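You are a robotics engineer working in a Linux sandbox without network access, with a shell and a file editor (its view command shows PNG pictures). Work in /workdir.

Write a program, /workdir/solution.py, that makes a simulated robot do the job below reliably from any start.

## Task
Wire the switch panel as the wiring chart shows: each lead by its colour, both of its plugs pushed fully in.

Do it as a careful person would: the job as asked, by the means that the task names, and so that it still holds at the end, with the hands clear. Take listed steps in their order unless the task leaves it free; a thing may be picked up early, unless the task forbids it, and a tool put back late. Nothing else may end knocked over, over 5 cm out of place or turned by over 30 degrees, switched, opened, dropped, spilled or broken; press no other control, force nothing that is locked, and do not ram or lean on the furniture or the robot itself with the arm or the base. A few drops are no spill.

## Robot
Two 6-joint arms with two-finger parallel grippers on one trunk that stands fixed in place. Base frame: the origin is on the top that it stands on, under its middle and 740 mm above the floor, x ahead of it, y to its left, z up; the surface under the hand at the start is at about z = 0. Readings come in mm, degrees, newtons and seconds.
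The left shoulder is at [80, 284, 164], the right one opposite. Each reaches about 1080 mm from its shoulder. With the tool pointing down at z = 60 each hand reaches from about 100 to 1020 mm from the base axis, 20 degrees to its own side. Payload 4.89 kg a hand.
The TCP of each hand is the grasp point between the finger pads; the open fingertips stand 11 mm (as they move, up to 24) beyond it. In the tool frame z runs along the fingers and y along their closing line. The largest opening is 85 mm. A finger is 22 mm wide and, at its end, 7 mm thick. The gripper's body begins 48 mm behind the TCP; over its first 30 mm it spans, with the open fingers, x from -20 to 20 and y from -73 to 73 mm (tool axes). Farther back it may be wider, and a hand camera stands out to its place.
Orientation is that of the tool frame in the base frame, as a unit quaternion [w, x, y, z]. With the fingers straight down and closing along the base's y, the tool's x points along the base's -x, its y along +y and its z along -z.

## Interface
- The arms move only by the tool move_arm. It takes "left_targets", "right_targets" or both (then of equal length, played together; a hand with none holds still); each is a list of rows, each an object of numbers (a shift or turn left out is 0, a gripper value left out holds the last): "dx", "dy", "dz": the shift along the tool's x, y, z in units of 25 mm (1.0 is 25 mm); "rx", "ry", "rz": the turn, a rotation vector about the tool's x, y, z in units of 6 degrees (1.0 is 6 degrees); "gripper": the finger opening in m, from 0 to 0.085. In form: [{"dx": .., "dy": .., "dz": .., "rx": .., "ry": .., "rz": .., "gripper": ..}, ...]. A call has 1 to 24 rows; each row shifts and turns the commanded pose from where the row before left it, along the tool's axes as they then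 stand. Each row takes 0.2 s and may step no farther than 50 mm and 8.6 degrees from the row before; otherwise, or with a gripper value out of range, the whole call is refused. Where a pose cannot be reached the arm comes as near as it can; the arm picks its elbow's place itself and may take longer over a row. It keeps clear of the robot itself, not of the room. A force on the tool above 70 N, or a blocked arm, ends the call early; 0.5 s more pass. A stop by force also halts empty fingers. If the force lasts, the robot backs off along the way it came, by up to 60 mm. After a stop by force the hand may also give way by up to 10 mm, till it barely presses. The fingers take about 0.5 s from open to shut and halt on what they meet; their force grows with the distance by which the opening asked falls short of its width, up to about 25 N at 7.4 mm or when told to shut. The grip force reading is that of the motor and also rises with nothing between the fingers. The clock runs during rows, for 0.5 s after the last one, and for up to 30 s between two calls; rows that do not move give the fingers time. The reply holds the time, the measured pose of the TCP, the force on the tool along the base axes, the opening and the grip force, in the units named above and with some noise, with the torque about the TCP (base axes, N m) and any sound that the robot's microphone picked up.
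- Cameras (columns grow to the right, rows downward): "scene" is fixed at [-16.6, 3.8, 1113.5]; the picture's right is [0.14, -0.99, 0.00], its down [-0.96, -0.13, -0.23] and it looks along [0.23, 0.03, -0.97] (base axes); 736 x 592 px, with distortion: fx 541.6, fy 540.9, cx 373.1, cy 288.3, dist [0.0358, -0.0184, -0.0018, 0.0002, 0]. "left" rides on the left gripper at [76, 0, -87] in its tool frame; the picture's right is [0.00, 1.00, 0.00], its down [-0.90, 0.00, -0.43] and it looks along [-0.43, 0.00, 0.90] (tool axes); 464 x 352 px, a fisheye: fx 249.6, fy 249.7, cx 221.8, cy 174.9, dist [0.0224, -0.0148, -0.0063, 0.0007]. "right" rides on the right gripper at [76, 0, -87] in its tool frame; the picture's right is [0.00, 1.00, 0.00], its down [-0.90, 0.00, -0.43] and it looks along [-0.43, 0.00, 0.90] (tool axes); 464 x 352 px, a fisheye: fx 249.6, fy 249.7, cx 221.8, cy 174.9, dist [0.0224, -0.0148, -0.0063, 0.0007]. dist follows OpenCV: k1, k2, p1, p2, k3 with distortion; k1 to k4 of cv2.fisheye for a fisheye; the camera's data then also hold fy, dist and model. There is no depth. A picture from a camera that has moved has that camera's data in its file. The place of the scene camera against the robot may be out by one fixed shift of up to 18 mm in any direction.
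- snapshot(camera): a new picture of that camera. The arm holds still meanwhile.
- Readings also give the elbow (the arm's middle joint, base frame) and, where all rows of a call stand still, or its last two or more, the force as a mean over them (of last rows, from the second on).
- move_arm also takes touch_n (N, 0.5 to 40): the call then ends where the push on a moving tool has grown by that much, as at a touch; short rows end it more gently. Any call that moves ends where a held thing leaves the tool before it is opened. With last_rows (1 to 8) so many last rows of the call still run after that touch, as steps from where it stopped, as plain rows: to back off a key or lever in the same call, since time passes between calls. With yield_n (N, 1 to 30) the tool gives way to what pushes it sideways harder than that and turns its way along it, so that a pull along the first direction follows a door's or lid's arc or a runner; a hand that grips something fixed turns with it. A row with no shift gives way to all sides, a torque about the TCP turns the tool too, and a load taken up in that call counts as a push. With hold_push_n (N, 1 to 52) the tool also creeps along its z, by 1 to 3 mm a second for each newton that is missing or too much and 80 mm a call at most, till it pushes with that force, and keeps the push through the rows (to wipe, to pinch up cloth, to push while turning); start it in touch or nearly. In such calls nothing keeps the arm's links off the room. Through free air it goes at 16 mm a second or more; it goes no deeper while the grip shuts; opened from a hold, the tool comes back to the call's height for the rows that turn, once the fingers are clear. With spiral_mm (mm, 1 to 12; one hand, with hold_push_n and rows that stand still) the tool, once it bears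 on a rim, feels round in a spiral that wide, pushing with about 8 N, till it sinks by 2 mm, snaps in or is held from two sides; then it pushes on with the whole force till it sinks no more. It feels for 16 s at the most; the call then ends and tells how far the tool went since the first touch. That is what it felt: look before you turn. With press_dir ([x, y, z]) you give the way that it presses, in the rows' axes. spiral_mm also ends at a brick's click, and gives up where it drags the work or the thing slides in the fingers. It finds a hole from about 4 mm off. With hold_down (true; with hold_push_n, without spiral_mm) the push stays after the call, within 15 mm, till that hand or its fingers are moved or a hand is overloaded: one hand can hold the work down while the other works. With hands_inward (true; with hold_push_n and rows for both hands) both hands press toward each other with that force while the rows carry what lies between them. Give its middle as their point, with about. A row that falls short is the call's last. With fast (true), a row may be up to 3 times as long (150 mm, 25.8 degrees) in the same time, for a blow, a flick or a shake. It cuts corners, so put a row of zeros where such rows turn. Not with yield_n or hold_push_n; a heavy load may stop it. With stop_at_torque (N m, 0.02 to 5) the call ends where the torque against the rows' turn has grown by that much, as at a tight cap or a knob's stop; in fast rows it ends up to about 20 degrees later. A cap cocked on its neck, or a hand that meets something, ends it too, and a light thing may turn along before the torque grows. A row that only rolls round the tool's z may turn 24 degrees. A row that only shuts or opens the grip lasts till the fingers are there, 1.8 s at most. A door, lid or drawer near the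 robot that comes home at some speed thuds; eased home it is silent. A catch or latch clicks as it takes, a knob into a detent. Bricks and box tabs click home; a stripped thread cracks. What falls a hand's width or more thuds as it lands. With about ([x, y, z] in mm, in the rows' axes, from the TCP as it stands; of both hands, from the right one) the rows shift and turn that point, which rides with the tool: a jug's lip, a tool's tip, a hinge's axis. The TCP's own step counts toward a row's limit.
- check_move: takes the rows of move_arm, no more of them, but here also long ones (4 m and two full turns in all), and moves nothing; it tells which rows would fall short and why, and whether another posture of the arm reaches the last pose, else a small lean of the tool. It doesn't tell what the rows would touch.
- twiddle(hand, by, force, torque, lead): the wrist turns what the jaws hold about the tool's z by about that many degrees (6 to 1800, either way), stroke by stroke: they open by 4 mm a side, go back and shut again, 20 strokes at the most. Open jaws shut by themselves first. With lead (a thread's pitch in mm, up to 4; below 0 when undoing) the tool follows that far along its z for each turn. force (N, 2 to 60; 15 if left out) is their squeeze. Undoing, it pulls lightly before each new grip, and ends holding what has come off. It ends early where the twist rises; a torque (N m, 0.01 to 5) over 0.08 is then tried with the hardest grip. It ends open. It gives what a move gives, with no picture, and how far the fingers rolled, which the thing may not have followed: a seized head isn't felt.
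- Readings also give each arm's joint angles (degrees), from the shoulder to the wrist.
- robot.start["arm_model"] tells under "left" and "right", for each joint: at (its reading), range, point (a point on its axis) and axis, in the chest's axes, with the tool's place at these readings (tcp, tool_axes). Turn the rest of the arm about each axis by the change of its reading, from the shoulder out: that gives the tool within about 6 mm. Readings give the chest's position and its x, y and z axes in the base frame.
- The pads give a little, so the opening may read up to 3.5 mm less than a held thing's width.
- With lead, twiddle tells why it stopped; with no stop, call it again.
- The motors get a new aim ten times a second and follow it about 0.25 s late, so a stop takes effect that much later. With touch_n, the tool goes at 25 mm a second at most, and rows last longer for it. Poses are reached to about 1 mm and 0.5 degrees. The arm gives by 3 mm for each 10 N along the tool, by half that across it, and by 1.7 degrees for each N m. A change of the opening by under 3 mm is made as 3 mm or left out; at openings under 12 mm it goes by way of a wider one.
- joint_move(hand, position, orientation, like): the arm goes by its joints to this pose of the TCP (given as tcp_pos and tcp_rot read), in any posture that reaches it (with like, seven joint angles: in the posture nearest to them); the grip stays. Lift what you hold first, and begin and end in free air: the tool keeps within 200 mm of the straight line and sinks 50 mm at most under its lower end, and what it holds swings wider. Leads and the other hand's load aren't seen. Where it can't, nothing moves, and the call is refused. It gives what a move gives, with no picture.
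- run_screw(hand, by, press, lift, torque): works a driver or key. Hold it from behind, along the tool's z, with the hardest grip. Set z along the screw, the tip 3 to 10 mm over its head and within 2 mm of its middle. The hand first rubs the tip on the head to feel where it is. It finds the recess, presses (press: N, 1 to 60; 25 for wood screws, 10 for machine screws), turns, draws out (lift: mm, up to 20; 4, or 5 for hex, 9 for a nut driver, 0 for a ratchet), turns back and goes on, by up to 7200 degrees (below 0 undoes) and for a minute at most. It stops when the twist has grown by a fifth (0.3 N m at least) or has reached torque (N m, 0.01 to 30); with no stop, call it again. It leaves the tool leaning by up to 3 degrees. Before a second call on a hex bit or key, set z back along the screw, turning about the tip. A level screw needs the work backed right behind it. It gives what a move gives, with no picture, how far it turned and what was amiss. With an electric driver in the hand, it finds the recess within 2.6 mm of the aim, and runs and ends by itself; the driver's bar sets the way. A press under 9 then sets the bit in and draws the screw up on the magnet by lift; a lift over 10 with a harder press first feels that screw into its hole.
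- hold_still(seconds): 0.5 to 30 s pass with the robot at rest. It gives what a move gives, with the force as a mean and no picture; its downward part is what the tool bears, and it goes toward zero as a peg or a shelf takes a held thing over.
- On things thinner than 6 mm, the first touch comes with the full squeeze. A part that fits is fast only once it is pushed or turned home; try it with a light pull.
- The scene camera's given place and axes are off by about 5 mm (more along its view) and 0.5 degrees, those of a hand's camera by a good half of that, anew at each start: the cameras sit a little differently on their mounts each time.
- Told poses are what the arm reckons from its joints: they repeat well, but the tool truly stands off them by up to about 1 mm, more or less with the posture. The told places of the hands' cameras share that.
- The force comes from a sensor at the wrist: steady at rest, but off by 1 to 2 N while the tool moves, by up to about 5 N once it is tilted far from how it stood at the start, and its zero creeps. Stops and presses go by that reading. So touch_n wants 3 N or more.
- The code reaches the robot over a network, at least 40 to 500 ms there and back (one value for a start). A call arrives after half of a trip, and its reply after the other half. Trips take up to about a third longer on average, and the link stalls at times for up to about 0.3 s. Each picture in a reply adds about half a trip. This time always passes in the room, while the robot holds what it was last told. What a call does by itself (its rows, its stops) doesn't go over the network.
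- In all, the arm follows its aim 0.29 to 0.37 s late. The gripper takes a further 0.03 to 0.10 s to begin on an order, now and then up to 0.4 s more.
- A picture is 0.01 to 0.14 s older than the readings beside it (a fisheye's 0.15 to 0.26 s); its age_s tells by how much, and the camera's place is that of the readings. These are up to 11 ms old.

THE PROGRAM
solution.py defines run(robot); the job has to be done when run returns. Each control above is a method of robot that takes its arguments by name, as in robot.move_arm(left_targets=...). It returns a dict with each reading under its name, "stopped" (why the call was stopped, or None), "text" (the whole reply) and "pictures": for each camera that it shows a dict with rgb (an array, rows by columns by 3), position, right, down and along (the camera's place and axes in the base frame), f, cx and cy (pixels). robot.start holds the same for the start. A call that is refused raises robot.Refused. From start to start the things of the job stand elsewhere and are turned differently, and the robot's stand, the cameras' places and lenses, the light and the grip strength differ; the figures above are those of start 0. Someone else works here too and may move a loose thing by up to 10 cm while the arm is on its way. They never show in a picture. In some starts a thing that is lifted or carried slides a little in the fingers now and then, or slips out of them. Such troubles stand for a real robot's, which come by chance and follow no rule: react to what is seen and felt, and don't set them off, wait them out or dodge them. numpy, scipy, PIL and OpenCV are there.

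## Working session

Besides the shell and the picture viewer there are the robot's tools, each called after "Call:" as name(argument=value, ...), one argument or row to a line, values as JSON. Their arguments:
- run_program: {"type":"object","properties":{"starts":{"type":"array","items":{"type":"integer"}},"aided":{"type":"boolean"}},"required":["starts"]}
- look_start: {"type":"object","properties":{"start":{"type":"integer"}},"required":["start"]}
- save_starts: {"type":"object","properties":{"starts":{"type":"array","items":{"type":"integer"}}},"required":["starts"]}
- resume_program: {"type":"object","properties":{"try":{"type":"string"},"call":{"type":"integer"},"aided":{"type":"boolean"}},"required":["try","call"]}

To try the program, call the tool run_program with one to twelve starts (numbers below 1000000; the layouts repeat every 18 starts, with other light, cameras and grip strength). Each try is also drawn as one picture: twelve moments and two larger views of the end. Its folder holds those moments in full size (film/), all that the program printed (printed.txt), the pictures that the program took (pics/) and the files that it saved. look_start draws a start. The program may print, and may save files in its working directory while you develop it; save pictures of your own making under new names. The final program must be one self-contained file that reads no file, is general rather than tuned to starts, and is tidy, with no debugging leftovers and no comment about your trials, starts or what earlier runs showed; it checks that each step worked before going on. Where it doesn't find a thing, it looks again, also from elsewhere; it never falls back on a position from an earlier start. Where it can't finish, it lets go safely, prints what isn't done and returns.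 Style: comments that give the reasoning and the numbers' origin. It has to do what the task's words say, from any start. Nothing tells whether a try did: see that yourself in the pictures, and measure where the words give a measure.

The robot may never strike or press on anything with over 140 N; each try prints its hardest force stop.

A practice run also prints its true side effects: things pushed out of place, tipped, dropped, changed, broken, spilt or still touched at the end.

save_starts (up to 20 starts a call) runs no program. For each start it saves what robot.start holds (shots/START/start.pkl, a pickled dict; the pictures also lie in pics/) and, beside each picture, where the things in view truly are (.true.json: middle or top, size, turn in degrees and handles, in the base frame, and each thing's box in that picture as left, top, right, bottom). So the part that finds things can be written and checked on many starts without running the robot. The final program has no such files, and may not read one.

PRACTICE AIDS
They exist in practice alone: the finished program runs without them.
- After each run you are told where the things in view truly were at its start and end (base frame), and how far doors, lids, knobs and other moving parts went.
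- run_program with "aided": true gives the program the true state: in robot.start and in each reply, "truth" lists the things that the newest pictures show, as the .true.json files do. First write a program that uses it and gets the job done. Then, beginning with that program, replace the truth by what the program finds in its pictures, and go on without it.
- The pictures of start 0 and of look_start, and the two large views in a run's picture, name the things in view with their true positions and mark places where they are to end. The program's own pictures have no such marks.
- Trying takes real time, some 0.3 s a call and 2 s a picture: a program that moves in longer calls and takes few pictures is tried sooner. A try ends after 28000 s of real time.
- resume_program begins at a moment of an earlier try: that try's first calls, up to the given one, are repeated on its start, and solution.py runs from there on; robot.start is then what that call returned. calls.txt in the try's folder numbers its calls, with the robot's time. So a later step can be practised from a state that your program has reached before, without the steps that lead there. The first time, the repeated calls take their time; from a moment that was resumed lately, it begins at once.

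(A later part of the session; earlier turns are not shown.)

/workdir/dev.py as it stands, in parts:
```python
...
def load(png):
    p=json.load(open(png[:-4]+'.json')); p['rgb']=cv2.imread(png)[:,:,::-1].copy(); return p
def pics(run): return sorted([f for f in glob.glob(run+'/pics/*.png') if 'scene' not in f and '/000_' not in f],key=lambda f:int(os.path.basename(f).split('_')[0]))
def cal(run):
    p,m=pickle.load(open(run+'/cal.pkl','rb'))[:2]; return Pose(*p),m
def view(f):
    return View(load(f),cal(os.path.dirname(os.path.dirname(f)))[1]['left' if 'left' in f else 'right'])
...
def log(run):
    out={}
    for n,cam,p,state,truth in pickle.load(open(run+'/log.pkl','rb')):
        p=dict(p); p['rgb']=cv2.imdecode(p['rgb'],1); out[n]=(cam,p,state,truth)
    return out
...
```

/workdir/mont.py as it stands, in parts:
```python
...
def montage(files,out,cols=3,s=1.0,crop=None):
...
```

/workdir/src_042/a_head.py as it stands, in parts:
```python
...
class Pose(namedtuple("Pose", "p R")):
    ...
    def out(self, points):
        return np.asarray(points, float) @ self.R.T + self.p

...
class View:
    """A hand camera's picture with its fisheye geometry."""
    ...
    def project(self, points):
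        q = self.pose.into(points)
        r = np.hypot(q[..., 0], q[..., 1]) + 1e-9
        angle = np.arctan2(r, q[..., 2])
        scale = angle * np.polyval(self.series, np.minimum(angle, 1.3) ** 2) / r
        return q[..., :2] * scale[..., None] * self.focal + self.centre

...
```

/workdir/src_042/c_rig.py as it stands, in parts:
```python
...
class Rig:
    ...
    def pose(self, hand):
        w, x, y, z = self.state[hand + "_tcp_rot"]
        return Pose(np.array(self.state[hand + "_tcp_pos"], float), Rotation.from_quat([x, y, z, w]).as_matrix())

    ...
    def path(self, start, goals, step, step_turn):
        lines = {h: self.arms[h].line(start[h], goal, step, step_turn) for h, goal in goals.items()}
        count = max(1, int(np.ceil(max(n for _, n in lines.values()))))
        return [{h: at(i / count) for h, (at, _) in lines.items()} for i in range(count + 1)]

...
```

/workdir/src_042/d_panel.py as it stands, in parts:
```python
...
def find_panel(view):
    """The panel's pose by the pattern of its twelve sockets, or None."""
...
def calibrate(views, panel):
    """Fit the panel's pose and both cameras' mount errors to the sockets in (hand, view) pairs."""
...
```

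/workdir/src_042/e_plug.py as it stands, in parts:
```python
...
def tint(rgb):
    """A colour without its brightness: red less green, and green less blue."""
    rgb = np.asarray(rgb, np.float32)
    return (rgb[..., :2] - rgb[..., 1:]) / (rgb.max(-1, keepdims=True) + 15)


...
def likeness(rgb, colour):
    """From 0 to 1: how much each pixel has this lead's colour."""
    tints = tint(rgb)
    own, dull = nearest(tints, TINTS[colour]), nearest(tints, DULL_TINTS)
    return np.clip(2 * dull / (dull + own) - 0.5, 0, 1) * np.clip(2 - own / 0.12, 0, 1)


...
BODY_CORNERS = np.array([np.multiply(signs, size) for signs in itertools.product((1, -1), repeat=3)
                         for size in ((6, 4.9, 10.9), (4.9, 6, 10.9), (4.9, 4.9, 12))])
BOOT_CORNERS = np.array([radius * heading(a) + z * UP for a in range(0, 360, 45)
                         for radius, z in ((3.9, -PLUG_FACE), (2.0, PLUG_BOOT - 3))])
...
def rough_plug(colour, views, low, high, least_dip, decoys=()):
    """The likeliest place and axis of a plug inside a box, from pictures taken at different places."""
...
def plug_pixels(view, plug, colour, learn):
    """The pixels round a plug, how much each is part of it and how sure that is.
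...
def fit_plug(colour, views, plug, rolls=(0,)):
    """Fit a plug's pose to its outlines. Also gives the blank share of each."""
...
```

Call:
run_program(
  starts=[756100,133139,31304,876569,326246,290699,265117,166399,909105,155556],
)

```text
start 756100: the program ran to its end; ended at 1061 s after 462 calls; force stops 0; side effects: none; picture: runs/042_start756100/film.png
truly, at the start (base frame, mm): brown lead middle [175.0, 260.0, 3.0]; brown plug middle [132.0, 185.0, 6.0], turned -102.0 degrees; brown plug middle [174.0, 174.0, 6.0], turned -110.0 degrees; red lead middle [267.0, -385.0, 3.0]; red plug middle [201.0, -334.0, 6.0], turned -50.0 degrees; red plug middle [233.0, -304.0, 6.0], turned -53.0 degrees; blue lead middle [332.0, 243.0, 3.0]; blue plug middle [285.0, 172.0, 6.0], turned -107.0 degrees; blue plug middle [326.0, 157.0, 6.0], turned -112.0 degrees; orange lead middle [335.0, -389.0, 3.0]; orange plug middle [303.0, -308.0, 6.0], turned -107.0 degrees; orange plug middle [347.0, -305.0, 6.0], turned -93.0 degrees; yellow lead middle [454.0, 236.0, 3.0]; yellow plug middle [445.0, 151.0, 6.0], turned -83.0 degrees; yellow plug middle [488.0, 157.0, 6.0], turned -87.0 degrees; purple lead middle [431.0, -401.0, 3.0]
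truly, at the end (base frame, mm): brown lead middle [313.0, -23.0, 76.0]; brown plug middle [303.0, 32.0, 41.0], turned -19.0 degrees; brown plug middle [263.0, -19.0, 41.0], turned -154.0 degrees; red lead middle [300.0, -101.0, 66.0]; red plug middle [263.0, -57.0, 41.0], turned -3.0 degrees; red plug middle [341.0, -61.0, 41.0], turned 180.0 degrees; blue lead middle [367.0, -51.0, 82.0]; blue plug middle [341.0, 32.0, 41.0], turned 90.0 degrees; blue plug middle [341.0, -137.0, 41.0], turned -46.0 degrees; orange lead middle [290.0, -67.0, 87.0]; orange plug middle [341.0, -99.0, 41.0], turned -176.0 degrees; orange plug middle [263.0, -117.0, 41.0], turned 6.0 degrees; yellow lead middle [309.0, -139.0, 98.0]; yellow plug middle [263.0, -155.0, 41.0], turned 161.0 degrees; yellow plug middle [313.0, -194.0, 41.0], turned -64.0 degrees; purple lead middle [370.0, -109.0, 89.0]
All six leads are wired.

start 133139: the program ran to its end; ended at 1234 s after 529 calls; force stops 0; side effects: none; picture: runs/042_start133139/film.png
truly, at the start (base frame, mm): brown lead middle [205.0, 440.0, 3.0]; brown plug middle [232.0, 359.0, 6.0], turned -54.0 degrees; brown plug middle [269.0, 383.0, 6.0], turned -62.0 degrees; red lead middle [103.0, -249.0, 3.0]; red plug middle [107.0, -163.0, 6.0], turned -107.0 degrees; red plug middle [149.0, -177.0, 6.0], turned -105.0 degrees; blue lead middle [286.0, 359.0, 3.0]; blue plug middle [307.0, 276.0, 6.0], turned -59.0 degrees; blue plug middle [345.0, 297.0, 6.0], turned -64.0 degrees; orange lead middle [238.0, -227.0, 3.0]; orange plug middle [260.0, -144.0, 6.0], turned -125.0 degrees; orange plug middle [298.0, -166.0, 6.0], turned -121.0 degrees; yellow lead middle [476.0, 358.0, 3.0]; yellow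 plug middle [442.0, 279.0, 6.0], turned -99.0 degrees; yellow plug middle [486.0, 273.0, 6.0], turned -104.0 degrees; purple lead middle [439.0, -280.0, 3.0]
truly, at the end (base frame, mm): brown lead middle [252.0, 185.0, 81.0]; brown plug middle [263.0, 131.0, 41.0], turned -154.0 degrees; brown plug middle [303.0, 182.0, 41.0], turned 71.0 degrees; red lead middle [302.0, 96.0, 51.0]; red plug middle [263.0, 93.0, 41.0], turned 88.0 degrees; red plug middle [341.0, 89.0, 41.0], turned 88.0 degrees; blue lead middle [308.0, 96.0, 79.0]; blue plug middle [341.0, 13.0, 41.0], turned -46.0 degrees; blue plug middle [341.0, 182.0, 41.0], turned 89.0 degrees; orange lead middle [288.0, 80.0, 73.0]; orange plug middle [341.0, 51.0, 41.0], turned -176.0 degrees; orange plug middle [263.0, 33.0, 41.0], turned -9.0 degrees; yellow lead middle [307.0, 11.0, 100.0]; yellow plug middle [263.0, -5.0, 41.0], turned 161.0 degrees; yellow plug middle [313.0, -44.0, 41.0], turned -64.0 degrees; purple lead middle [369.0, 41.0, 91.0]
red lead: the right hand fell short
red lead: the left hand fell short
red lead: a plug slipped out of the fingers
All six leads are wired.

start 31304: the program ran to its end; ended at 948 s after 474 calls; force stops 0; side effects: none; picture: runs/042_start31304/film.png
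truly, at the start (base frame, mm): brown lead middle [95.0, 240.0, 3.0]; brown plug middle [74.0, 157.0, 6.0], turned -87.0 degrees; brown plug middle [118.0, 157.0, 6.0], turned -95.0 degrees; red lead middle [194.0, -311.0, 3.0]; red plug middle [219.0, -229.0, 6.0], turned -122.0 degrees; red plug middle [256.0, -252.0, 6.0], turned -120.0 degrees; blue lead middle [190.0, 257.0, 3.0]; blue plug middle [173.0, 173.0, 6.0], turned -84.0 degrees; blue plug middle [217.0, 176.0, 6.0], turned -89.0 degrees; orange lead middle [378.0, -345.0, 3.0]; orange plug middle [309.0, -294.0, 6.0], turned -43.0 degrees; orange plug middle [343.0, -266.0, 6.0], turned -54.0 degrees; yellow lead middle [413.0, 307.0, 3.0]; yellow plug middle [437.0, 225.0, 6.0], turned -60.0 degrees; yellow plug middle [475.0, 247.0, 6.0], turned -65.0 degrees; purple lead middle [406.0, -318.0, 4.0]
truly, at the end (base frame, mm): brown lead middle [254.0, 85.0, 90.0]; brown plug middle [263.0, 31.0, 41.0], turned -139.0 degrees; brown plug middle [303.0, 82.0, 41.0], turned 71.0 degrees; red lead middle [304.0, -52.0, 61.0]; red plug middle [263.0, -7.0, 41.0], turned -32.0 degrees; red plug middle [341.0, -11.0, 41.0], turned 178.0 degrees; blue lead middle [309.0, -5.0, 78.0]; blue plug middle [341.0, -87.0, 41.0], turned -45.0 degrees; blue plug middle [341.0, 82.0, 41.0], turned 90.0 degrees; orange lead middle [302.0, -97.0, 80.0]; orange plug middle [263.0, -67.0, 41.0], turned 5.0 degrees; orange plug middle [341.0, -49.0, 41.0], turned -172.0 degrees; yellow lead middle [260.0, -152.0, 94.0]; yellow plug middle [313.0, -144.0, 41.0], turned -63.0 degrees; yellow plug middle [263.0, -105.0, 41.0], turned 161.0 degrees; purple lead middle [329.0, -60.0, 106.0]
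purple lead: the plug was not caught by its faces
All six leads are wired.

start 876569: the program ran to its end; ended at 996 s after 452 calls; force stops 0; side effects: none; picture: runs/042_start876569/film.png
truly, at the start (base frame, mm): brown lead middle [93.0, 109.0, 3.0]; brown plug middle [102.0, 24.0, 6.0], turned -66.0 degrees; brown plug middle [143.0, 39.0, 6.0], turned -74.0 degrees; red lead middle [224.0, -409.0, 3.0]; red plug middle [210.0, -324.0, 6.0], turned -96.0 degrees; red plug middle [254.0, -328.0, 6.0], turned -94.0 degrees; blue lead middle [248.0, 233.0, 3.0]; blue plug middle [252.0, 147.0, 6.0], turned -71.0 degrees; blue plug middle [294.0, 160.0, 6.0], turned -76.0 degrees; orange lead middle [319.0, -434.0, 3.0]; orange plug middle [291.0, -353.0, 6.0], turned -91.0 degrees; orange plug middle [335.0, -349.0, 6.0], turned -87.0 degrees; yellow lead middle [399.0, 248.0, 3.0]; yellow plug middle [384.0, 164.0, 6.0], turned -86.0 degrees; yellow plug middle [428.0, 167.0, 6.0], turned -91.0 degrees; purple lead middle [463.0, -404.0, 3.0]
truly, at the end (base frame, mm): brown lead middle [256.0, 31.0, 98.0]; brown plug middle [263.0, -19.0, 41.0], turned -154.0 degrees; brown plug middle [303.0, 32.0, 41.0], turned 71.0 degrees; red lead middle [304.0, -103.0, 76.0]; red plug middle [263.0, -57.0, 41.0], turned -3.0 degrees; red plug middle [341.0, -61.0, 41.0], turned 178.0 degrees; blue lead middle [310.0, -53.0, 66.0]; blue plug middle [341.0, -137.0, 41.0], turned -46.0 degrees; blue plug middle [341.0, 32.0, 41.0], turned 90.0 degrees; orange lead middle [287.0, -71.0, 69.0]; orange plug middle [341.0, -99.0, 41.0], turned -174.0 degrees; orange plug middle [263.0, -117.0, 41.0], turned 6.0 degrees; yellow lead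 middle [262.0, -199.0, 100.0]; yellow plug middle [313.0, -194.0, 41.0], turned -64.0 degrees; yellow plug middle [263.0, -155.0, 41.0], turned 161.0 degrees; purple lead middle [370.0, -108.0, 89.0]
All six leads are wired.

start 326246: the program ran to its end; ended at 949 s after 459 calls; force stops 0; side effects: none; picture: runs/042_start326246/film.png
truly, at the start (base frame, mm): brown lead middle [147.0, 150.0, 3.0]; brown plug middle [116.0, 70.0, 6.0], turned -132.0 degrees; red lead middle [119.0, -267.0, 3.0]; red plug middle [154.0, -189.0, 6.0], turned -97.0 degrees; blue lead middle [285.0, 302.0, 3.0]; blue plug middle [289.0, 217.0, 6.0], turned -71.0 degrees; blue plug middle [331.0, 230.0, 6.0], turned -75.0 degrees; orange lead middle [274.0, -346.0, 3.0]; orange plug middle [297.0, -263.0, 6.0], turned -126.0 degrees; orange plug middle [335.0, -286.0, 6.0], turned -122.0 degrees; yellow lead middle [396.0, 265.0, 3.0]; yellow plug middle [371.0, 183.0, 6.0], turned -93.0 degrees; yellow plug middle [415.0, 181.0, 6.0], turned -97.0 degrees; purple lead middle [518.0, -310.0, 3.0]; purple plug middle [460.0, -247.0, 6.0], turned -68.0 degrees; purple plug middle [499.0, -226.0, 6.0], turned -64.0 degrees
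truly, at the end (base frame, mm): brown lead middle [318.0, 34.0, 97.0]; brown plug middle [303.0, 82.0, 41.0], turned 71.0 degrees; brown plug middle [263.0, 31.0, 41.0], turned -154.0 degrees; red lead middle [302.0, 15.0, 51.0]; red plug middle [341.0, -11.0, 41.0], turned -91.0 degrees; red plug middle [263.0, -7.0, 41.0], turned -32.0 degrees; blue lead middle [308.0, -4.0, 78.0]; blue plug middle [341.0, -87.0, 41.0], turned -45.0 degrees; blue plug middle [341.0, 82.0, 41.0], turned 90.0 degrees; orange lead middle [288.0, -17.0, 77.0]; orange plug middle [341.0, -49.0, 41.0], turned -175.0 degrees; orange plug middle [263.0, -67.0, 41.0], turned 7.0 degrees; yellow lead middle [309.0, -89.0, 98.0]; yellow plug middle [263.0, -105.0, 41.0], turned 161.0 degrees; yellow plug middle [313.0, -144.0, 41.0], turned -64.0 degrees; purple lead middle [367.0, -59.0, 94.0]
All six leads are wired.

start 290699: the program ran to its end; ended at 2079 s after 946 calls; force stops 0; side effects: none; picture: runs/042_start290699/film.png
truly, at the start (base frame, mm): brown lead middle [238.0, 278.0, 3.0]; brown plug middle [177.0, 221.0, 6.0], turned -128.0 degrees; brown plug middle [212.0, 195.0, 6.0], turned -132.0 degrees; red lead middle [93.0, -225.0, 3.0]; red plug middle [74.0, -141.0, 6.0], turned -92.0 degrees; red plug middle [118.0, -143.0, 6.0], turned -90.0 degrees; blue lead middle [301.0, 328.0, 3.0]; blue plug middle [270.0, 248.0, 6.0], turned -93.0 degrees; blue plug middle [314.0, 243.0, 6.0], turned -99.0 degrees; orange lead middle [302.0, -374.0, 3.0]; orange plug middle [306.0, -288.0, 6.0], turned -113.0 degrees; orange plug middle [348.0, -302.0, 6.0], turned -110.0 degrees; yellow lead middle [405.0, 321.0, 3.0]; yellow plug middle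 [418.0, 236.0, 6.0], turned -67.0 degrees; yellow plug middle [458.0, 254.0, 6.0], turned -72.0 degrees; purple lead middle [407.0, -358.0, 3.0]
truly, at the end (base frame, mm): brown lead middle [252.0, 85.0, 87.0]; brown plug middle [263.0, 31.0, 41.0], turned -139.0 degrees; brown plug middle [303.0, 82.0, 41.0], turned 72.0 degrees; red lead middle [301.0, -55.0, 69.0]; red plug middle [263.0, -7.0, 41.0], turned -33.0 degrees; red plug middle [341.0, -11.0, 41.0], turned 179.0 degrees; blue lead middle [270.0, 249.0, 7.0]; blue plug middle [274.0, 252.0, 8.0], turned 31.0 degrees; blue plug middle [338.0, 305.0, 6.0], turned -149.0 degrees; orange lead middle [291.0, -17.0, 78.0]; orange plug middle [341.0, -49.0, 41.0], turned -175.0 degrees; orange plug middle [263.0, -67.0, 41.0], turned 5.0 degrees; yellow lead middle [260.0, -144.0, 102.0]; yellow plug middle [313.0, -144.0, 41.0], turned -64.0 degrees; yellow plug middle [263.0, -105.0, 41.0], turned 162.0 degrees; purple lead middle [316.0, -58.0, 70.0]
blue lead: no plug was seen to hang still
blue lead: no plug was seen to hang still
blue lead: no plug was seen to hang still
blue lead: no plug was seen to hang still
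blue lead: no plug was seen to hang still
blue lead: no plug was seen to hang still
yellow lead: the plug was not caught by its faces
yellow lead: the plug was not caught by its faces
blue lead: no plug was seen to hang still
blue lead: no plug was seen to hang still
blue lead: the plug did not go into BOARD N
blue lead: no plug was seen to hang still
blue lead: no plug was seen to hang still
blue lead: no plug was seen to hang still
Not done: the blue lead is not wired

start 265117: the program ran to its end; ended at 1035 s after 480 calls; force stops 0; side effects: none; picture: runs/042_start265117/film.png
truly, at the start (base frame, mm): brown lead middle [126.0, 262.0, 3.0]; brown plug middle [148.0, 179.0, 6.0], turned -57.0 degrees; brown plug middle [186.0, 202.0, 6.0], turned -65.0 degrees; red lead middle [270.0, -350.0, 4.0]; red plug middle [217.0, -278.0, 6.0], turned -61.0 degrees; red plug middle [259.0, -268.0, 6.0], turned -65.0 degrees; blue lead middle [354.0, 288.0, 3.0]; blue plug middle [290.0, 231.0, 6.0], turned -123.0 degrees; blue plug middle [326.0, 207.0, 6.0], turned -161.0 degrees; orange lead middle [324.0, -341.0, 4.0]; orange plug middle [308.0, -258.0, 6.0], turned -99.0 degrees; orange plug middle [351.0, -259.0, 6.0], turned 173.0 degrees; yellow lead middle [414.0, 341.0, 4.0]; yellow plug middle [387.0, 260.0, 6.0], turned -93.0 degrees; yellow plug middle [431.0, 257.0, 6.0], turned -68.0 degrees; purple lead middle [398.0, -386.0, 3.0]
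truly, at the end (base frame, mm): brown lead middle [253.0, 87.0, 82.0]; brown plug middle [263.0, 31.0, 41.0], turned -139.0 degrees; brown plug middle [303.0, 82.0, 41.0], turned 71.0 degrees; red lead middle [302.0, -50.0, 56.0]; red plug middle [263.0, -7.0, 41.0], turned -32.0 degrees; red plug middle [341.0, -11.0, 41.0], turned 179.0 degrees; blue lead middle [367.0, -1.0, 80.0]; blue plug middle [341.0, 82.0, 41.0], turned 90.0 degrees; blue plug middle [341.0, -87.0, 41.0], turned -47.0 degrees; orange lead middle [291.0, -16.0, 80.0]; orange plug middle [341.0, -49.0, 41.0], turned -175.0 degrees; orange plug middle [263.0, -67.0, 41.0], turned 5.0 degrees; yellow lead middle [311.0, -87.0, 91.0]; yellow plug middle [263.0, -105.0, 42.0], turned 161.0 degrees; yellow plug middle [313.0, -144.0, 41.0], turned -65.0 degrees; purple lead middle [314.0, -58.0, 83.0]
All six leads are wired.

start 166399: the program ran to its end; ended at 984 s after 469 calls; force stops 0; side effects: none; picture: runs/042_start166399/film.png
truly, at the start (base frame, mm): brown lead middle [152.0, 275.0, 3.0]; brown plug middle [122.0, 194.0, 6.0], turned -92.0 degrees; brown plug middle [166.0, 191.0, 6.0], turned -100.0 degrees; red lead middle [167.0, -258.0, 3.0]; red plug middle [154.0, -173.0, 6.0], turned -97.0 degrees; red plug middle [198.0, -178.0, 6.0], turned -95.0 degrees; blue lead middle [261.0, 280.0, 3.0]; blue plug middle [219.0, 206.0, 6.0], turned -103.0 degrees; blue plug middle [261.0, 194.0, 6.0], turned -108.0 degrees; orange lead middle [290.0, -386.0, 3.0]; orange plug middle [307.0, -302.0, 6.0], turned -122.0 degrees; orange plug middle [347.0, -322.0, 6.0], turned -118.0 degrees; yellow lead middle [419.0, 288.0, 3.0]; yellow plug middle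 [374.0, 216.0, 6.0], turned -108.0 degrees; yellow plug middle [416.0, 203.0, 6.0], turned -113.0 degrees; purple lead middle [457.0, -367.0, 3.0]
truly, at the end (base frame, mm): brown lead middle [311.0, 31.0, 76.0]; brown plug middle [303.0, 82.0, 41.0], turned -19.0 degrees; brown plug middle [263.0, 31.0, 41.0], turned -139.0 degrees; red lead middle [311.0, 27.0, 70.0]; red plug middle [341.0, -11.0, 41.0], turned 178.0 degrees; red plug middle [263.0, -7.0, 41.0], turned -30.0 degrees; blue lead middle [308.0, -4.0, 78.0]; blue plug middle [341.0, -87.0, 41.0], turned -45.0 degrees; blue plug middle [341.0, 82.0, 41.0], turned 90.0 degrees; orange lead middle [291.0, -17.0, 77.0]; orange plug middle [341.0, -49.0, 41.0], turned -175.0 degrees; orange plug middle [263.0, -67.0, 41.0], turned 6.0 degrees; yellow lead middle [308.0, -91.0, 100.0]; yellow plug middle [263.0, -105.0, 41.0], turned 161.0 degrees; yellow plug middle [313.0, -144.0, 41.0], turned -64.0 degrees; purple lead middle [369.0, -59.0, 92.0]
All six leads are wired.

start 909105: the program ran to its end; ended at 1157 s after 465 calls; force stops 0; side effects: none; picture: runs/042_start909105/film.png
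truly, at the start (base frame, mm): brown lead middle [29.0, 243.0, 3.0]; brown plug middle [56.0, 162.0, 6.0], turned -54.0 degrees; brown plug middle [93.0, 186.0, 6.0], turned -62.0 degrees; red lead middle [85.0, -245.0, 3.0]; red plug middle [25.0, -184.0, 6.0], turned -60.0 degrees; red plug middle [63.0, -162.0, 6.0], turned -58.0 degrees; blue lead middle [252.0, 299.0, 3.0]; blue plug middle [205.0, 227.0, 6.0], turned -106.0 degrees; blue plug middle [247.0, 213.0, 6.0], turned -111.0 degrees; orange lead middle [223.0, -325.0, 3.0]; orange plug middle [211.0, -240.0, 6.0], turned -103.0 degrees; orange plug middle [255.0, -246.0, 6.0], turned -99.0 degrees; yellow lead middle [322.0, 273.0, 3.0]; yellow plug middle [340.0, 189.0, 6.0], turned -64.0 degrees; yellow plug middle [379.0, 209.0, 6.0], turned -69.0 degrees; purple lead middle [316.0, -376.0, 3.0]
truly, at the end (base frame, mm): brown lead middle [209.0, 47.0, 108.0]; brown plug middle [203.0, 82.0, 41.0], turned 71.0 degrees; brown plug middle [163.0, 31.0, 41.0], turned -64.0 degrees; red lead middle [197.0, -15.0, 50.0]; red plug middle [163.0, -7.0, 41.0], turned -167.0 degrees; red plug middle [241.0, -11.0, 41.0], turned -167.0 degrees; blue lead middle [209.0, -6.0, 71.0]; blue plug middle [241.0, -87.0, 41.0], turned -46.0 degrees; blue plug middle [241.0, 82.0, 41.0], turned 75.0 degrees; orange lead middle [216.0, -93.0, 73.0]; orange plug middle [163.0, -67.0, 41.0], turned 50.0 degrees; orange plug middle [241.0, -49.0, 41.0], turned 172.0 degrees; yellow lead middle [218.0, -93.0, 90.0]; yellow plug middle [163.0, -105.0, 41.0], turned 176.0 degrees; yellow plug middle [213.0, -144.0, 41.0], turned -49.0 degrees; purple lead middle [213.0, -55.0, 82.0]
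All six leads are wired.

start 155556: the program ran to its end; ended at 1104 s after 501 calls; force stops 0; side effects: none; picture: runs/042_start155556/film.png
truly, at the start (base frame, mm): brown lead middle [98.0, 196.0, 3.0]; brown plug middle [97.0, 110.0, 6.0], turned -73.0 degrees; brown plug middle [139.0, 121.0, 6.0], turned -81.0 degrees; red lead middle [101.0, -234.0, 3.0]; red plug middle [89.0, -149.0, 6.0], turned -97.0 degrees; red plug middle [133.0, -154.0, 6.0], turned -95.0 degrees; blue lead middle [296.0, 257.0, 5.0]; blue plug middle [286.0, 173.0, 6.0], turned -161.0 degrees; blue plug middle [330.0, 180.0, 6.0], turned 1.0 degrees; orange lead middle [266.0, -320.0, 3.0]; orange plug middle [266.0, -234.0, 6.0], turned -111.0 degrees; orange plug middle [309.0, -246.0, 6.0], turned -107.0 degrees; yellow lead middle [291.0, 326.0, 3.0]; yellow plug middle [276.0, 242.0, 6.0], turned -80.0 degrees; yellow plug middle [320.0, 245.0, 6.0], turned -137.0 degrees; purple lead middle [428.0, -370.0, 3.0]
truly, at the end (base frame, mm): brown lead middle [255.0, 85.0, 93.0]; brown plug middle [263.0, 31.0, 41.0], turned -139.0 degrees; brown plug middle [303.0, 82.0, 41.0], turned 71.0 degrees; red lead middle [296.0, 28.0, 58.0]; red plug middle [341.0, -11.0, 41.0], turned 178.0 degrees; red plug middle [263.0, -7.0, 41.0], turned 13.0 degrees; blue lead middle [305.0, -6.0, 77.0]; blue plug middle [341.0, -87.0, 41.0], turned -46.0 degrees; blue plug middle [341.0, 82.0, 41.0], turned 89.0 degrees; orange lead middle [290.0, -17.0, 78.0]; orange plug middle [341.0, -49.0, 41.0], turned -175.0 degrees; orange plug middle [263.0, -67.0, 41.0], turned 6.0 degrees; yellow lead middle [261.0, -151.0, 97.0]; yellow plug middle [313.0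, -144.0, 41.0], turned -64.0 degrees; yellow plug middle [263.0, -105.0, 41.0], turned 161.0 degrees; purple lead middle [371.0, -57.0, 84.0]
All six leads are wired.
```

```bash
cd /workdir && ls runs/042_start290699 && ls runs/042_start290699/pics | wc -l && grep -n snapshot runs/042_start290699/calls.txt | head -120 | awk '{print}' | cut -c1-80 | tr '\n' ';' ; echo; cat dev.py; cat mm.py; cat purple.py; cat p.sh
```

```text
calls.txt
film
film.png
pics
printed.txt
solution.py
420
3:3 3.8 s snapshot;5:5 7.8 s snapshot;7:7 11.5 s snapshot;9:9 15.8 s snapshot;11:11 20.1 s snapshot;13:13 23.9 s snapshot;15:15 28.2 s snapshot;17:17 32.7 s snapshot;19:19 35.5 s snapshot;21:21 38.6 s snapshot;23:23 41.3 s snapshot;25:25 47.1 s snapshot;28:28 54.0 s snapshot;40:40 80.4 s snapshot;42:42 84.3 s snapshot;44:44 87.2 s snapshot;47:47 90.9 s snapshot;49:49 93.2 s snapshot;60:60 112.6 s snapshot;62:62 116.5 s snapshot;64:64 119.2 s snapshot;67:67 123.2 s snapshot;69:69 125.5 s snapshot;98:98 203.4 s snapshot;101:101 211.9 s snapshot;114:114 240.2 s snapshot;116:116 244.4 s snapshot;118:118 247.3 s snapshot;121:121 251.1 s snapshot;123:123 253.4 s snapshot;134:134 273.1 s snapshot;136:136 277.0 s snapshot;138:138 279.9 s snapshot;141:141 283.5 s snapshot;143:143 285.9 s snapshot;170:170 356.6 s snapshot;173:173 363.0 s snapshot;185:185 389.1 s snapshot;187:187 393.0 s snapshot;189:189 395.9 s snapshot;192:192 406.4 s snapshot;194:194 410.3 s snapshot;196:196 413.2 s snapshot;202:202 424.1 s snapshot;204:204 428.0 s snapshot;206:206 430.9 s snapshot;209:209 439.7 s snapshot;211:211 443.8 s snapshot;213:213 446.8 s snapshot;224:224 472.6 s snapshot;227:227 478.8 s snapshot;239:239 503.9 s snapshot;241:241 507.9 s snapshot;243:243 510.8 s snapshot;246:246 522.4 s snapshot;248:248 526.5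 s snapshot;250:250 529.4 s snapshot;256:256 541.6 s snapshot;258:258 545.5 s snapshot;260:260 548.5 s snapshot;263:263 557.8 s snapshot;265:265 561.7 s snapshot;267:267 564.6 s snapshot;278:278 590.2 s snapshot;280:280 592.5 s snapshot;282:282 596.7 s snapshot;285:285 603.5 s snapshot;287:287 607.9 s snapshot;289:289 610.7 s snapshot;291:291 613.8 s snapshot;293:293 616.5 s snapshot;295:295 624.3 s snapshot;297:297 628.4 s snapshot;300:300 635.3 s snapshot;302:302 639.5 s snapshot;304:304 643.7 s snapshot;307:307 650.6 s snapshot;310:310 660.4 s snapshot;322:322 684.7 s snapshot;324:324 688.8 s snapshot;326:326 691.8 s snapshot;329:329 702.2 s snapshot;331:331 706.2 s snapshot;333:333 709.1 s snapshot;339:339 720.7 s snapshot;341:341 724.8 s snapshot;343:343 727.7 s snapshot;346:346 738.2 s snapshot;348:348 742.1 s snapshot;350:350 745.0 s snapshot;364:364 775.9 s snapshot;367:367 782.0 s snapshot;379:379 808.6 s snapshot;381:381 812.5 s snapshot;383:383 815.5 s snapshot;386:386 819.3 s snapshot;388:388 821.7 s snapshot;399:399 841.3 s snapshot;401:401 845.4 s snapshot;403:403 848.3 s snapshot;406:406 852.0 s snapshot;408:408 854.5 s snapshot;433:433 917.2 s snapshot;436:436 922.1 s snapshot;447:447 946.8 s snapshot;449:449 950.7 s snapshot;451:451 953.6 s snapshot;454:454 957.8 s snapshot;456:456 960.2 s snapshot;467:467 979.8 s snapshot;469:469 983.7 s snapshot;471:471 986.6 s snapshot;474:474 990.8 s snapshot;476:476 993.1 s snapshot;501:501 1056.0 s snapshot;504:504 1062.7 s snapshot;516:516 1089.0 s snapshot;518:518 1092.9 s snapshot;520:520 1095.8 s snapshot;523:523 1099.8 s snapshot;
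import glob,json,pickle,os,sys,time
exec(''.join(open(f).read() for f in sorted(glob.glob('/workdir/src/[a-w]_*.py'))))
from mont import montage
np.set_printoptions(precision=2,suppress=True,linewidth=170)
def load(png):
    p=json.load(open(png[:-4]+'.json')); p['rgb']=cv2.imread(png)[:,:,::-1].copy(); return p
def pics(run): return sorted([f for f in glob.glob(run+'/pics/*.png') if 'scene' not in f and '/000_' not in f],key=lambda f:int(os.path.basename(f).split('_')[0]))
def cal(run):
    p,m=pickle.load(open(run+'/cal.pkl','rb'))[:2]; return Pose(*p),m
def view(f):
    return View(load(f),cal(os.path.dirname(os.path.dirname(f)))[1]['left' if 'left' in f else 'right'])
def runof(prefix): return glob.glob(f'/workdir/runs/{prefix}')[0] if '_' in prefix else sorted(glob.glob(f'/workdir/runs/{prefix}*'))[0]
def log(run):
    out={}
    for n,cam,p,state,truth in pickle.load(open(run+'/log.pkl','rb')):
        p=dict(p); p['rgb']=cv2.imdecode(p['rgb'],1); out[n]=(cam,p,state,truth)
    return out
def lview(run,L,n): return View(L[n][1],cal(run)[1][L[n][0]])
def tool(L,n,h=None):
    h=h or L[n][0]; s=L[n][2]; w,x,y,z=s[h+'_tcp_rot']; return Pose(np.array(s[h+'_tcp_pos'],float),Rotation.from_quat([x,y,z,w]).as_matrix())
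from numpy import array, float64, float32
class Fake: pass
def restore(run,n=None):
    M=pickle.load(open(run+'/marks.pkl','rb')); key=max([k for k in M if n is None or k[0]<=n],key=lambda k:k[0])
    w,r,a,model=eval(M[key][0] if isinstance(M[key],tuple) else M[key]); f=Fake(); f.start=pickle.load(open(f"shots/{int(run.split('start')[1])%18}/start.pkl",'rb')); f.start['arm_model']=model
    W=Wirer(f); vars(W).update(w); vars(W.rig).update(r)
    if isinstance(M[key],tuple): W.rig.state=M[key][1]
    return W,key,a
def setpose(rig,h,p):
    x,y,z,w=Rotation.from_matrix(p.R).as_quat(); rig.state[h+'_tcp_pos']=p.p; rig.state[h+'_tcp_rot']=[w,x,y,z]
# mm.py cols scale run:start:call,call.. ... [c=x0,y0,x1,y1]
from dev import *
cols=int(sys.argv[1]); sc=float(sys.argv[2]); ims=[]; crop=[0,0,999,999]
for a in sys.argv[3:]:
    if a.startswith('c='): crop=[int(v) for v in a[2:].split(',')]
for a in sys.argv[3:]:
    if a.startswith('c='): continue
    r,s,ns=a.split(':'); L=log(f'runs/{int(r):03d}_start{s}')
    for n in ns.split(','):
        n=min(k for k in L if k>=int(n)); im=L[n][1]['rgb'][crop[1]:crop[3],crop[0]:crop[2],::-1].copy(); cv2.putText(im,f'{s}:{n}{L[n][0][0]}',(3,14),0,0.5,(0,255,0),1); ims.append(im)
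montage(ims,'v/a.png',cols,sc)
# close views of the two purple plugs from the inspection pictures
from dev import *
tiles=[]
for run in sorted(glob.glob('runs/%03d_start*'%int(sys.argv[1]))):
    L=log(run); W,k,a=restore(run)
    for s in WIRING['purple']:
        seat=W.seated_plug(s); best=None
        for n in [n for n in sorted(L) if n>k[0]]:
            v=lview(run,L,n); q=unit((v.pose.p-seat.p)*(1,1,0))@W.outward(s)
            if v.shows(seat.p,30) and (best is None or q>best[0]): best=(q,v)
        v=best[1]; u=v.project(seat.p); c=cv2.getRectSubPix(v.rgb,(80,64),tuple(map(float,u)))
        c=cv2.resize(c,None,fx=3,fy=3,interpolation=cv2.INTER_CUBIC)[:,:,::-1].copy()
        cv2.putText(c,run.split('start')[1]+' '+s,(3,14),0,.5,(0,255,255),1); tiles.append(c)
while len(tiles)%4: tiles.append(tiles[0]*0)
cv2.imwrite('v/a.png',np.vstack([np.hstack(tiles[i:i+4]) for i in range(0,len(tiles),4)]))
#!/bin/bash
# p.sh run [start] [grep pattern]
for r in runs/$(printf %03d $1)_start${2:-*}; do echo "== $r"; grep -v '^ *$' $r/printed.txt | grep -v '^ *[~^]*$' | grep -E -- "${3:-.}" | cut -c1-${W:-170}; done
```

View /workdir/runs/042_start290699/film.png

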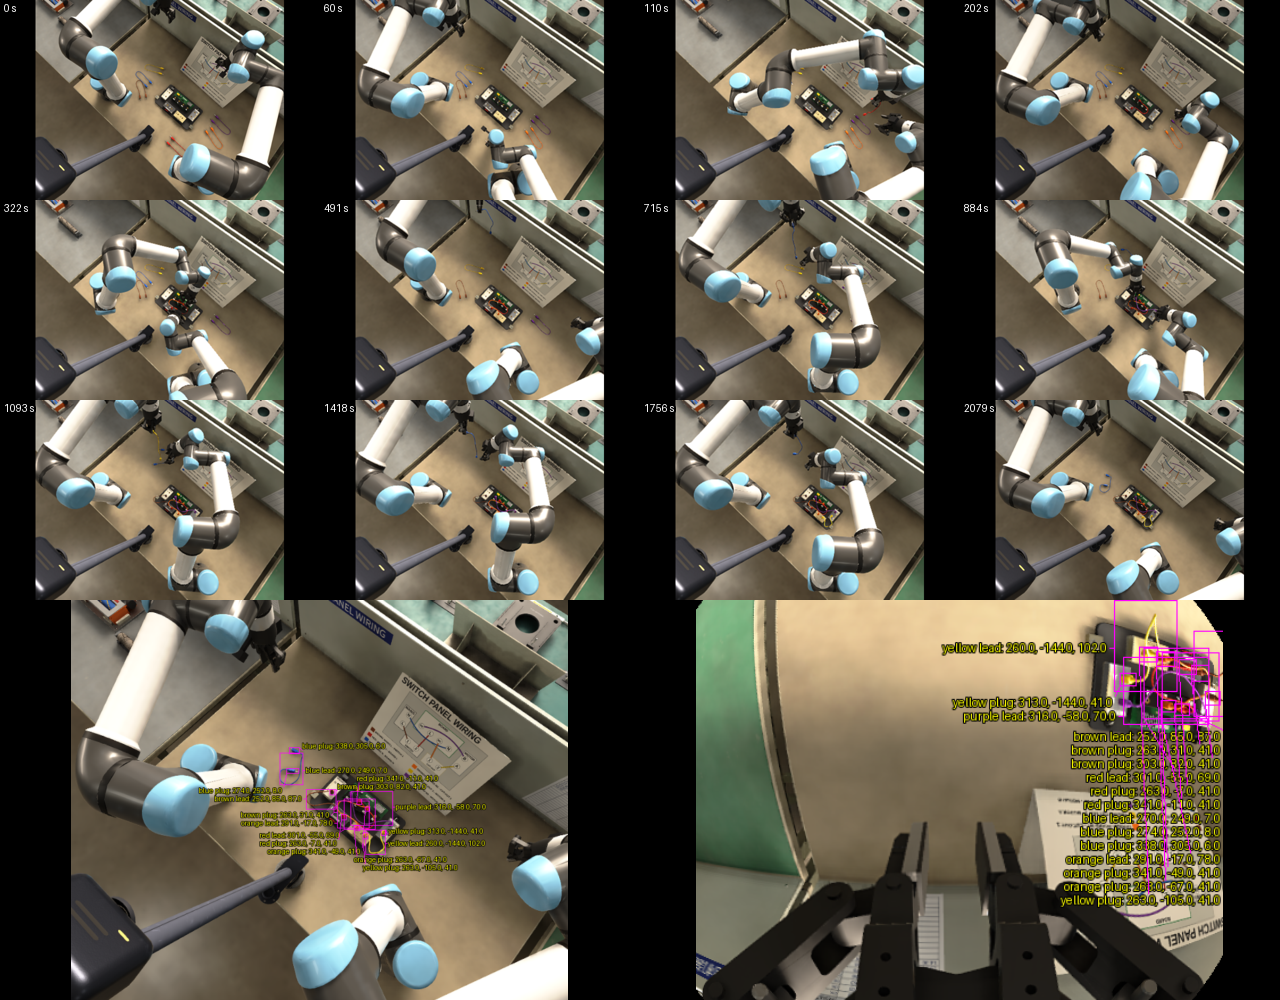

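```bash
cd /workdir && ls runs/042_start290699/pics | grep png | tr '\n' ' ' | cut -c1-3500; echo; sed -n 180,200p runs/042_start290699/calls.txt; cat runs/042_start290699/pics/185_right.json 2>/dev/null | head -c 900
```

```text
000_left.png 000_right.png 000_scene.png 003_right.png 006_right.png 008_right.png 011_right.png 013_left.png 016_left.png 018_left.png 021_left.png 023_left.png 026_right.png 028_right.png 031_right.png 035_right.png 051_left.png 053_left.png 056_left.png 059_left.png 062_left.png 076_right.png 079_right.png 081_right.png 085_right.png 087_right.png 124_right.png 127_right.png 142_left.png 145_left.png 147_left.png 150_left.png 152_left.png 165_right.png 167_right.png 169_right.png 172_right.png 174_right.png 206_left.png 209_left.png 222_right.png 224_right.png 227_right.png 230_right.png 232_right.png 234_right.png 241_right.png 243_right.png 245_right.png 248_right.png 251_right.png 253_right.png 265_left.png 268_left.png 281_right.png 283_right.png 285_right.png 289_right.png 291_right.png 293_right.png 299_right.png 302_right.png 304_right.png 307_right.png 309_right.png 311_right.png 323_left.png 325_left.png 327_left.png 330_left.png 333_left.png 335_left.png 337_right.png 339_right.png 341_left.png 343_left.png 346_left.png 348_right.png 351_right.png 354_right.png 357_left.png 370_right.png 372_right.png 374_right.png 377_right.png 379_right.png 381_right.png 388_right.png 390_right.png 392_right.png 395_right.png 397_right.png 399_right.png 414_right.png 417_right.png 430_left.png 432_left.png 434_left.png 437_left.png 439_left.png 451_right.png 453_right.png 455_right.png 458_right.png 460_right.png 486_left.png 489_left.png 501_right.png 503_right.png 505_right.png 508_right.png 510_right.png 521_left.png 524_left.png 526_left.png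 529_left.png 531_left.png 557_left.png 560_left.png 572_right.png 575_right.png 577_right.png 580_right.png 582_right.png 590_right.png 592_right.png 594_right.png 597_right.png 599_right.png 613_left.png 617_left.png 628_right.png 630_right.png 632_right.png 635_right.png 637_right.png 649_left.png 651_left.png 653_left.png 656_left.png 658_left.png 689_left.png 691_left.png 693_right.png 695_right.png 698_left.png 711_right.png 713_right.png 715_right.png 718_right.png 720_right.png 722_right.png 728_right.png 730_right.png 732_right.png 736_right.png 738_right.png 740_right.png 751_left.png 754_left.png 767_right.png 769_right.png 771_right.png 774_right.png 776_right.png 787_left.png 789_left.png 791_left.png 794_left.png 796_left.png 872_right.png 874_right.png 876_right.png 879_right.png 881_right.png 883_right.png 894_left.png 896_left.png 898_left.png 901_left.png 903_left.png 905_left.png 907_right.png 909_right.png 911_left.png 914_left.png 917_left.png 919_right.png 921_right.png 924_right.png 927_left.png 939_right.png 941_right.png 943_right.png 946_right.png 948_right.png 950_right.png 956_right.png 958_right.png 961_right.png 964_right.png 966_right.png 968_right.png 983_right.png 986_left.png 988_right.png 990_right.png 992_right.png 995_right.png 997_right.png 

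180 381.2 s move_arm
181 382.1 s move_arm
182 383.6 s move_arm
183 386.3 s hold_still
184 389.0 s move_arm
185 389.1 s snapshot
186 392.9 s move_arm
187 393.0 s snapshot
188 395.8 s move_arm
189 395.9 s snapshot
190 403.1 s hold_still
191 406.3 s move_arm
192 406.4 s snapshot
193 410.2 s move_arm
194 410.3 s snapshot
195 413.1 s move_arm
196 413.2 s snapshot
197 415.4 s hold_still
198 417.7 s move_arm
199 418.6 s move_arm
200 421.2 s hold_still
```

```bash
cd /workdir && cat runs/042_start290699/pics/222_right.json | head -c 900; python3 -c "
from dev import *
r='runs/042_start290699/pics/'
ims=[cv2.imread(r+f'{n}_right.png') for n in (222,224,227,230,232,234)]
montage(ims,'v/a.png',3,1.0)"
```

```text
{"position": [358.0, 93.9, 247.5], "right": [-0.8487, 0.5288, 0.0099], "down": [0.3069, 0.4773, 0.8235], "along": [0.4307, 0.7019, -0.5673], "f": 249.6, "cx": 221.8, "cy": 174.9, "fy": 249.7, "dist": [0.0224, -0.0148, -0.0063, 0.0007], "model": "fisheye", "age_s": 0.211}
```

View /workdir/v/a.png

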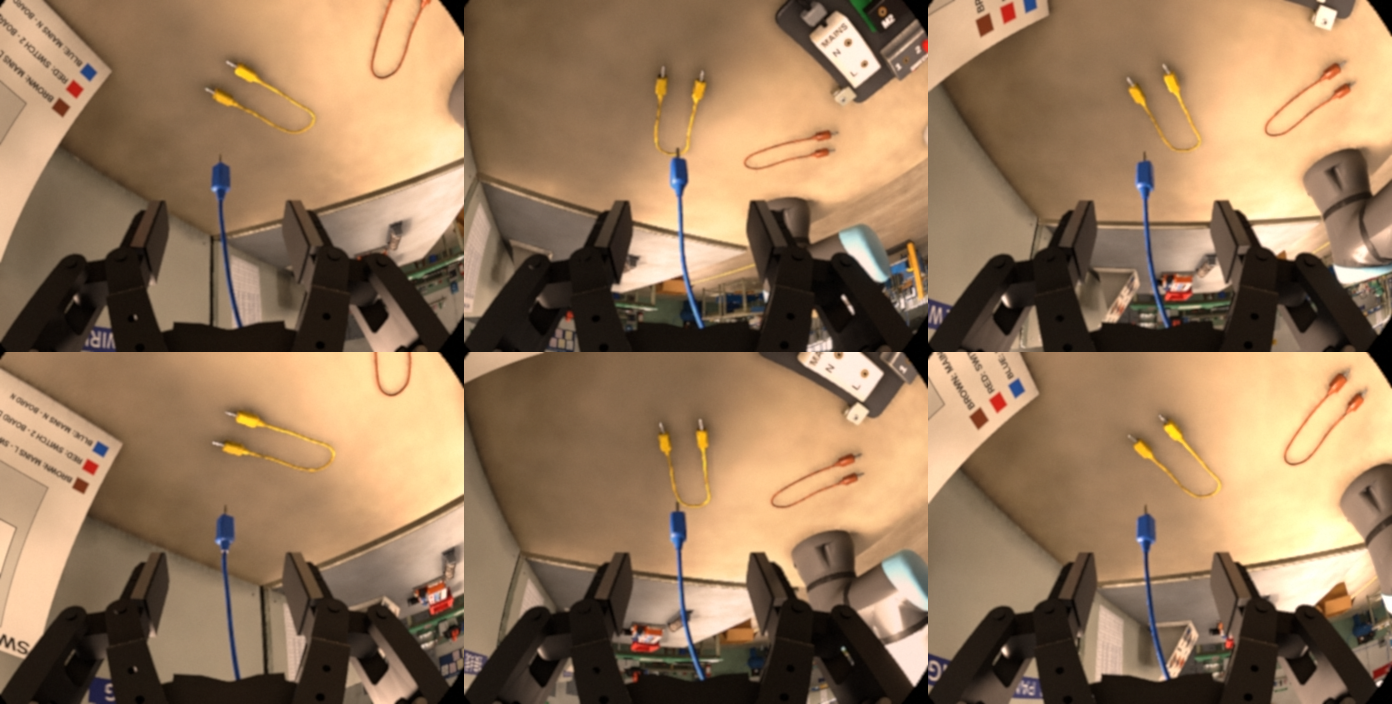

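```bash
cd /workdir && cat > fin.py <<'EOF'
# helpers for final-build runs (no log.pkl): recompute the calibration from the saved pictures
from dev import *
def hand_of(f): return 'left' if 'left' in os.path.basename(f) else 'right'
def ensure_cal(run):
    if os.path.exists(run+'/cal.pkl'): return cal(run)
    fs=pics(run); views=[]; panel=None
    for f in fs[:12]:
        v=View(load(f)); views.append((hand_of(f),v)); panel=panel or find_panel(v)
    panel,m=calibrate(views[:9],panel)
    pickle.dump((tuple(panel),m),open(run+'/cal.pkl','wb'))
    return panel,m
def pic(run,n): return glob.glob(f'{run}/pics/{n:03d}_*t.png')[0]
EOF
python3 - <<'EOF'
from fin import *
run='runs/042_start290699'; print(ensure_cal(run))
for ns in ((222,224,227),(230,232,234),(241,243,245),(281,283,285)):
    vs=[view(pic(run,n)) for n in ns]
    # station: intersection of the sight lines
    st=np.mean([v.pose.out(np.array([0,0,190.])) for v in vs],0)
    p=rough_plug('blue',vs,st-45,st+45,24)
    print(ns,st,p and p.p)
    for v in vs:
        u=v.project(p.p if p else st).round().astype(int); patch=v.rgb[u[1]-6:u[1]+7,u[0]-4:u[0]+5].reshape(-1,3)
        print('   ',np.median(patch,0),np.median(tint(patch),0),likeness(patch,'blue').mean(), 'bench',np.median(tint(v.rgb[:150]).reshape(-1,2),0))
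    if p: print(fit_plug('blue',vs,p,(0,30,60))[1])
EOF
```

```text
(Pose(p=array([341.  , -29.13,   0.  ]), R=array([[ 1., -0.,  0.],
       [ 0.,  1.,  0.],
       [ 0.,  0.,  1.]])), {'left': array([ 1.57,  2.49,  1.82,  0.14,  0.35, -0.24]), 'right': array([-2.05,  1.3 ,  3.03, -0.3 ,  0.14, -0.19])})
(222, 224, 227) [441.72 230.7  140.04] [446.72 230.7  142.54]
    [34. 54. 97.] [-0.18 -0.38] 1.0 bench [0.2 0.2]
    [ 34.  59. 111.] [-0.2  -0.39] 0.98041123 bench [0.2 0.2]
    [ 38.  64. 114.] [-0.2  -0.39] 0.99630725 bench [0.2  0.21]
[0.29 0.32 0.29]
(230, 232, 234) [442.37 229.94 139.87] [447.37 232.44 139.87]
    [38. 53. 89.] [-0.15 -0.36] 1.0 bench [0.2 0.2]
    [29. 49. 90.] [-0.19 -0.39] 0.9989535 bench [0.21 0.2 ]
    [ 41.  67. 119.] [-0.19 -0.39] 1.0 bench [0.2  0.21]
[0.31 0.3  0.28]
(241, 243, 245) [441.89 265.44 139.99] [444.39 262.94 139.99]
    [30. 45. 78.] [-0.16 -0.36] 1.0 bench [0.21 0.2 ]
    [ 52. 102. 184.] [-0.24 -0.41] 1.0 bench [0.21 0.2 ]
    [36. 53. 96.] [-0.19 -0.39] 1.0 bench [0.21 0.21]
[0.32 0.29 0.25]
(281, 283, 285) [440.13 300.71 140.25] [442.63 308.21 160.25]
    [ 39.  58. 103.] [-0.2  -0.37] 1.0 bench [0.2  0.21]
    [ 41.  76. 135.] [-0.23 -0.39] 0.99352765 bench [0.21 0.2 ]
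    [ 46.  85. 149.] [-0.24 -0.39] 1.0 bench [0.21 0.2 ]
[0.28 0.32 0.32]
```

```bash
cd /workdir && python3 - <<'EOF'
from fin import *
run='runs/042_start290699'
tiles=[]
for ns in ((222,224,227),):
    vs=[view(pic(run,n)) for n in ns]
    st=np.mean([v.pose.out(np.array([0,0,190.])) for v in vs],0)
    p=rough_plug('blue',vs,st-45,st+45,24)
    p,b=fit_plug('blue',vs,p,(0,30,60))
    for kind in (0,1,2):
      for v in vs:
        u=v.project(p.p).round().astype(int); S=7
        im=v.rgb.copy()
        if kind:
            px,m,w=plug_pixels(v,p,'blue',kind==2); im[:]=60; px=px.astype(int); im[px[:,1],px[:,0]]=(m*255)[:,None]
        c=cv2.resize(im[u[1]-25:u[1]+35,u[0]-20:u[0]+20,::-1],None,fx=S,fy=S,interpolation=cv2.INTER_NEAREST)
        for C in (BODY_CORNERS,BOOT_CORNERS):
            q=((v.project(p.out(C))-(u-(20,25))+0.5)*S).astype(np.int32); cv2.polylines(c,[cv2.convexHull(q)],True,(0,255,0),1)
        tiles.append(c)
montage(tiles,'v/a.png',6,0.8)
EOF
```

```text
(no output)
```

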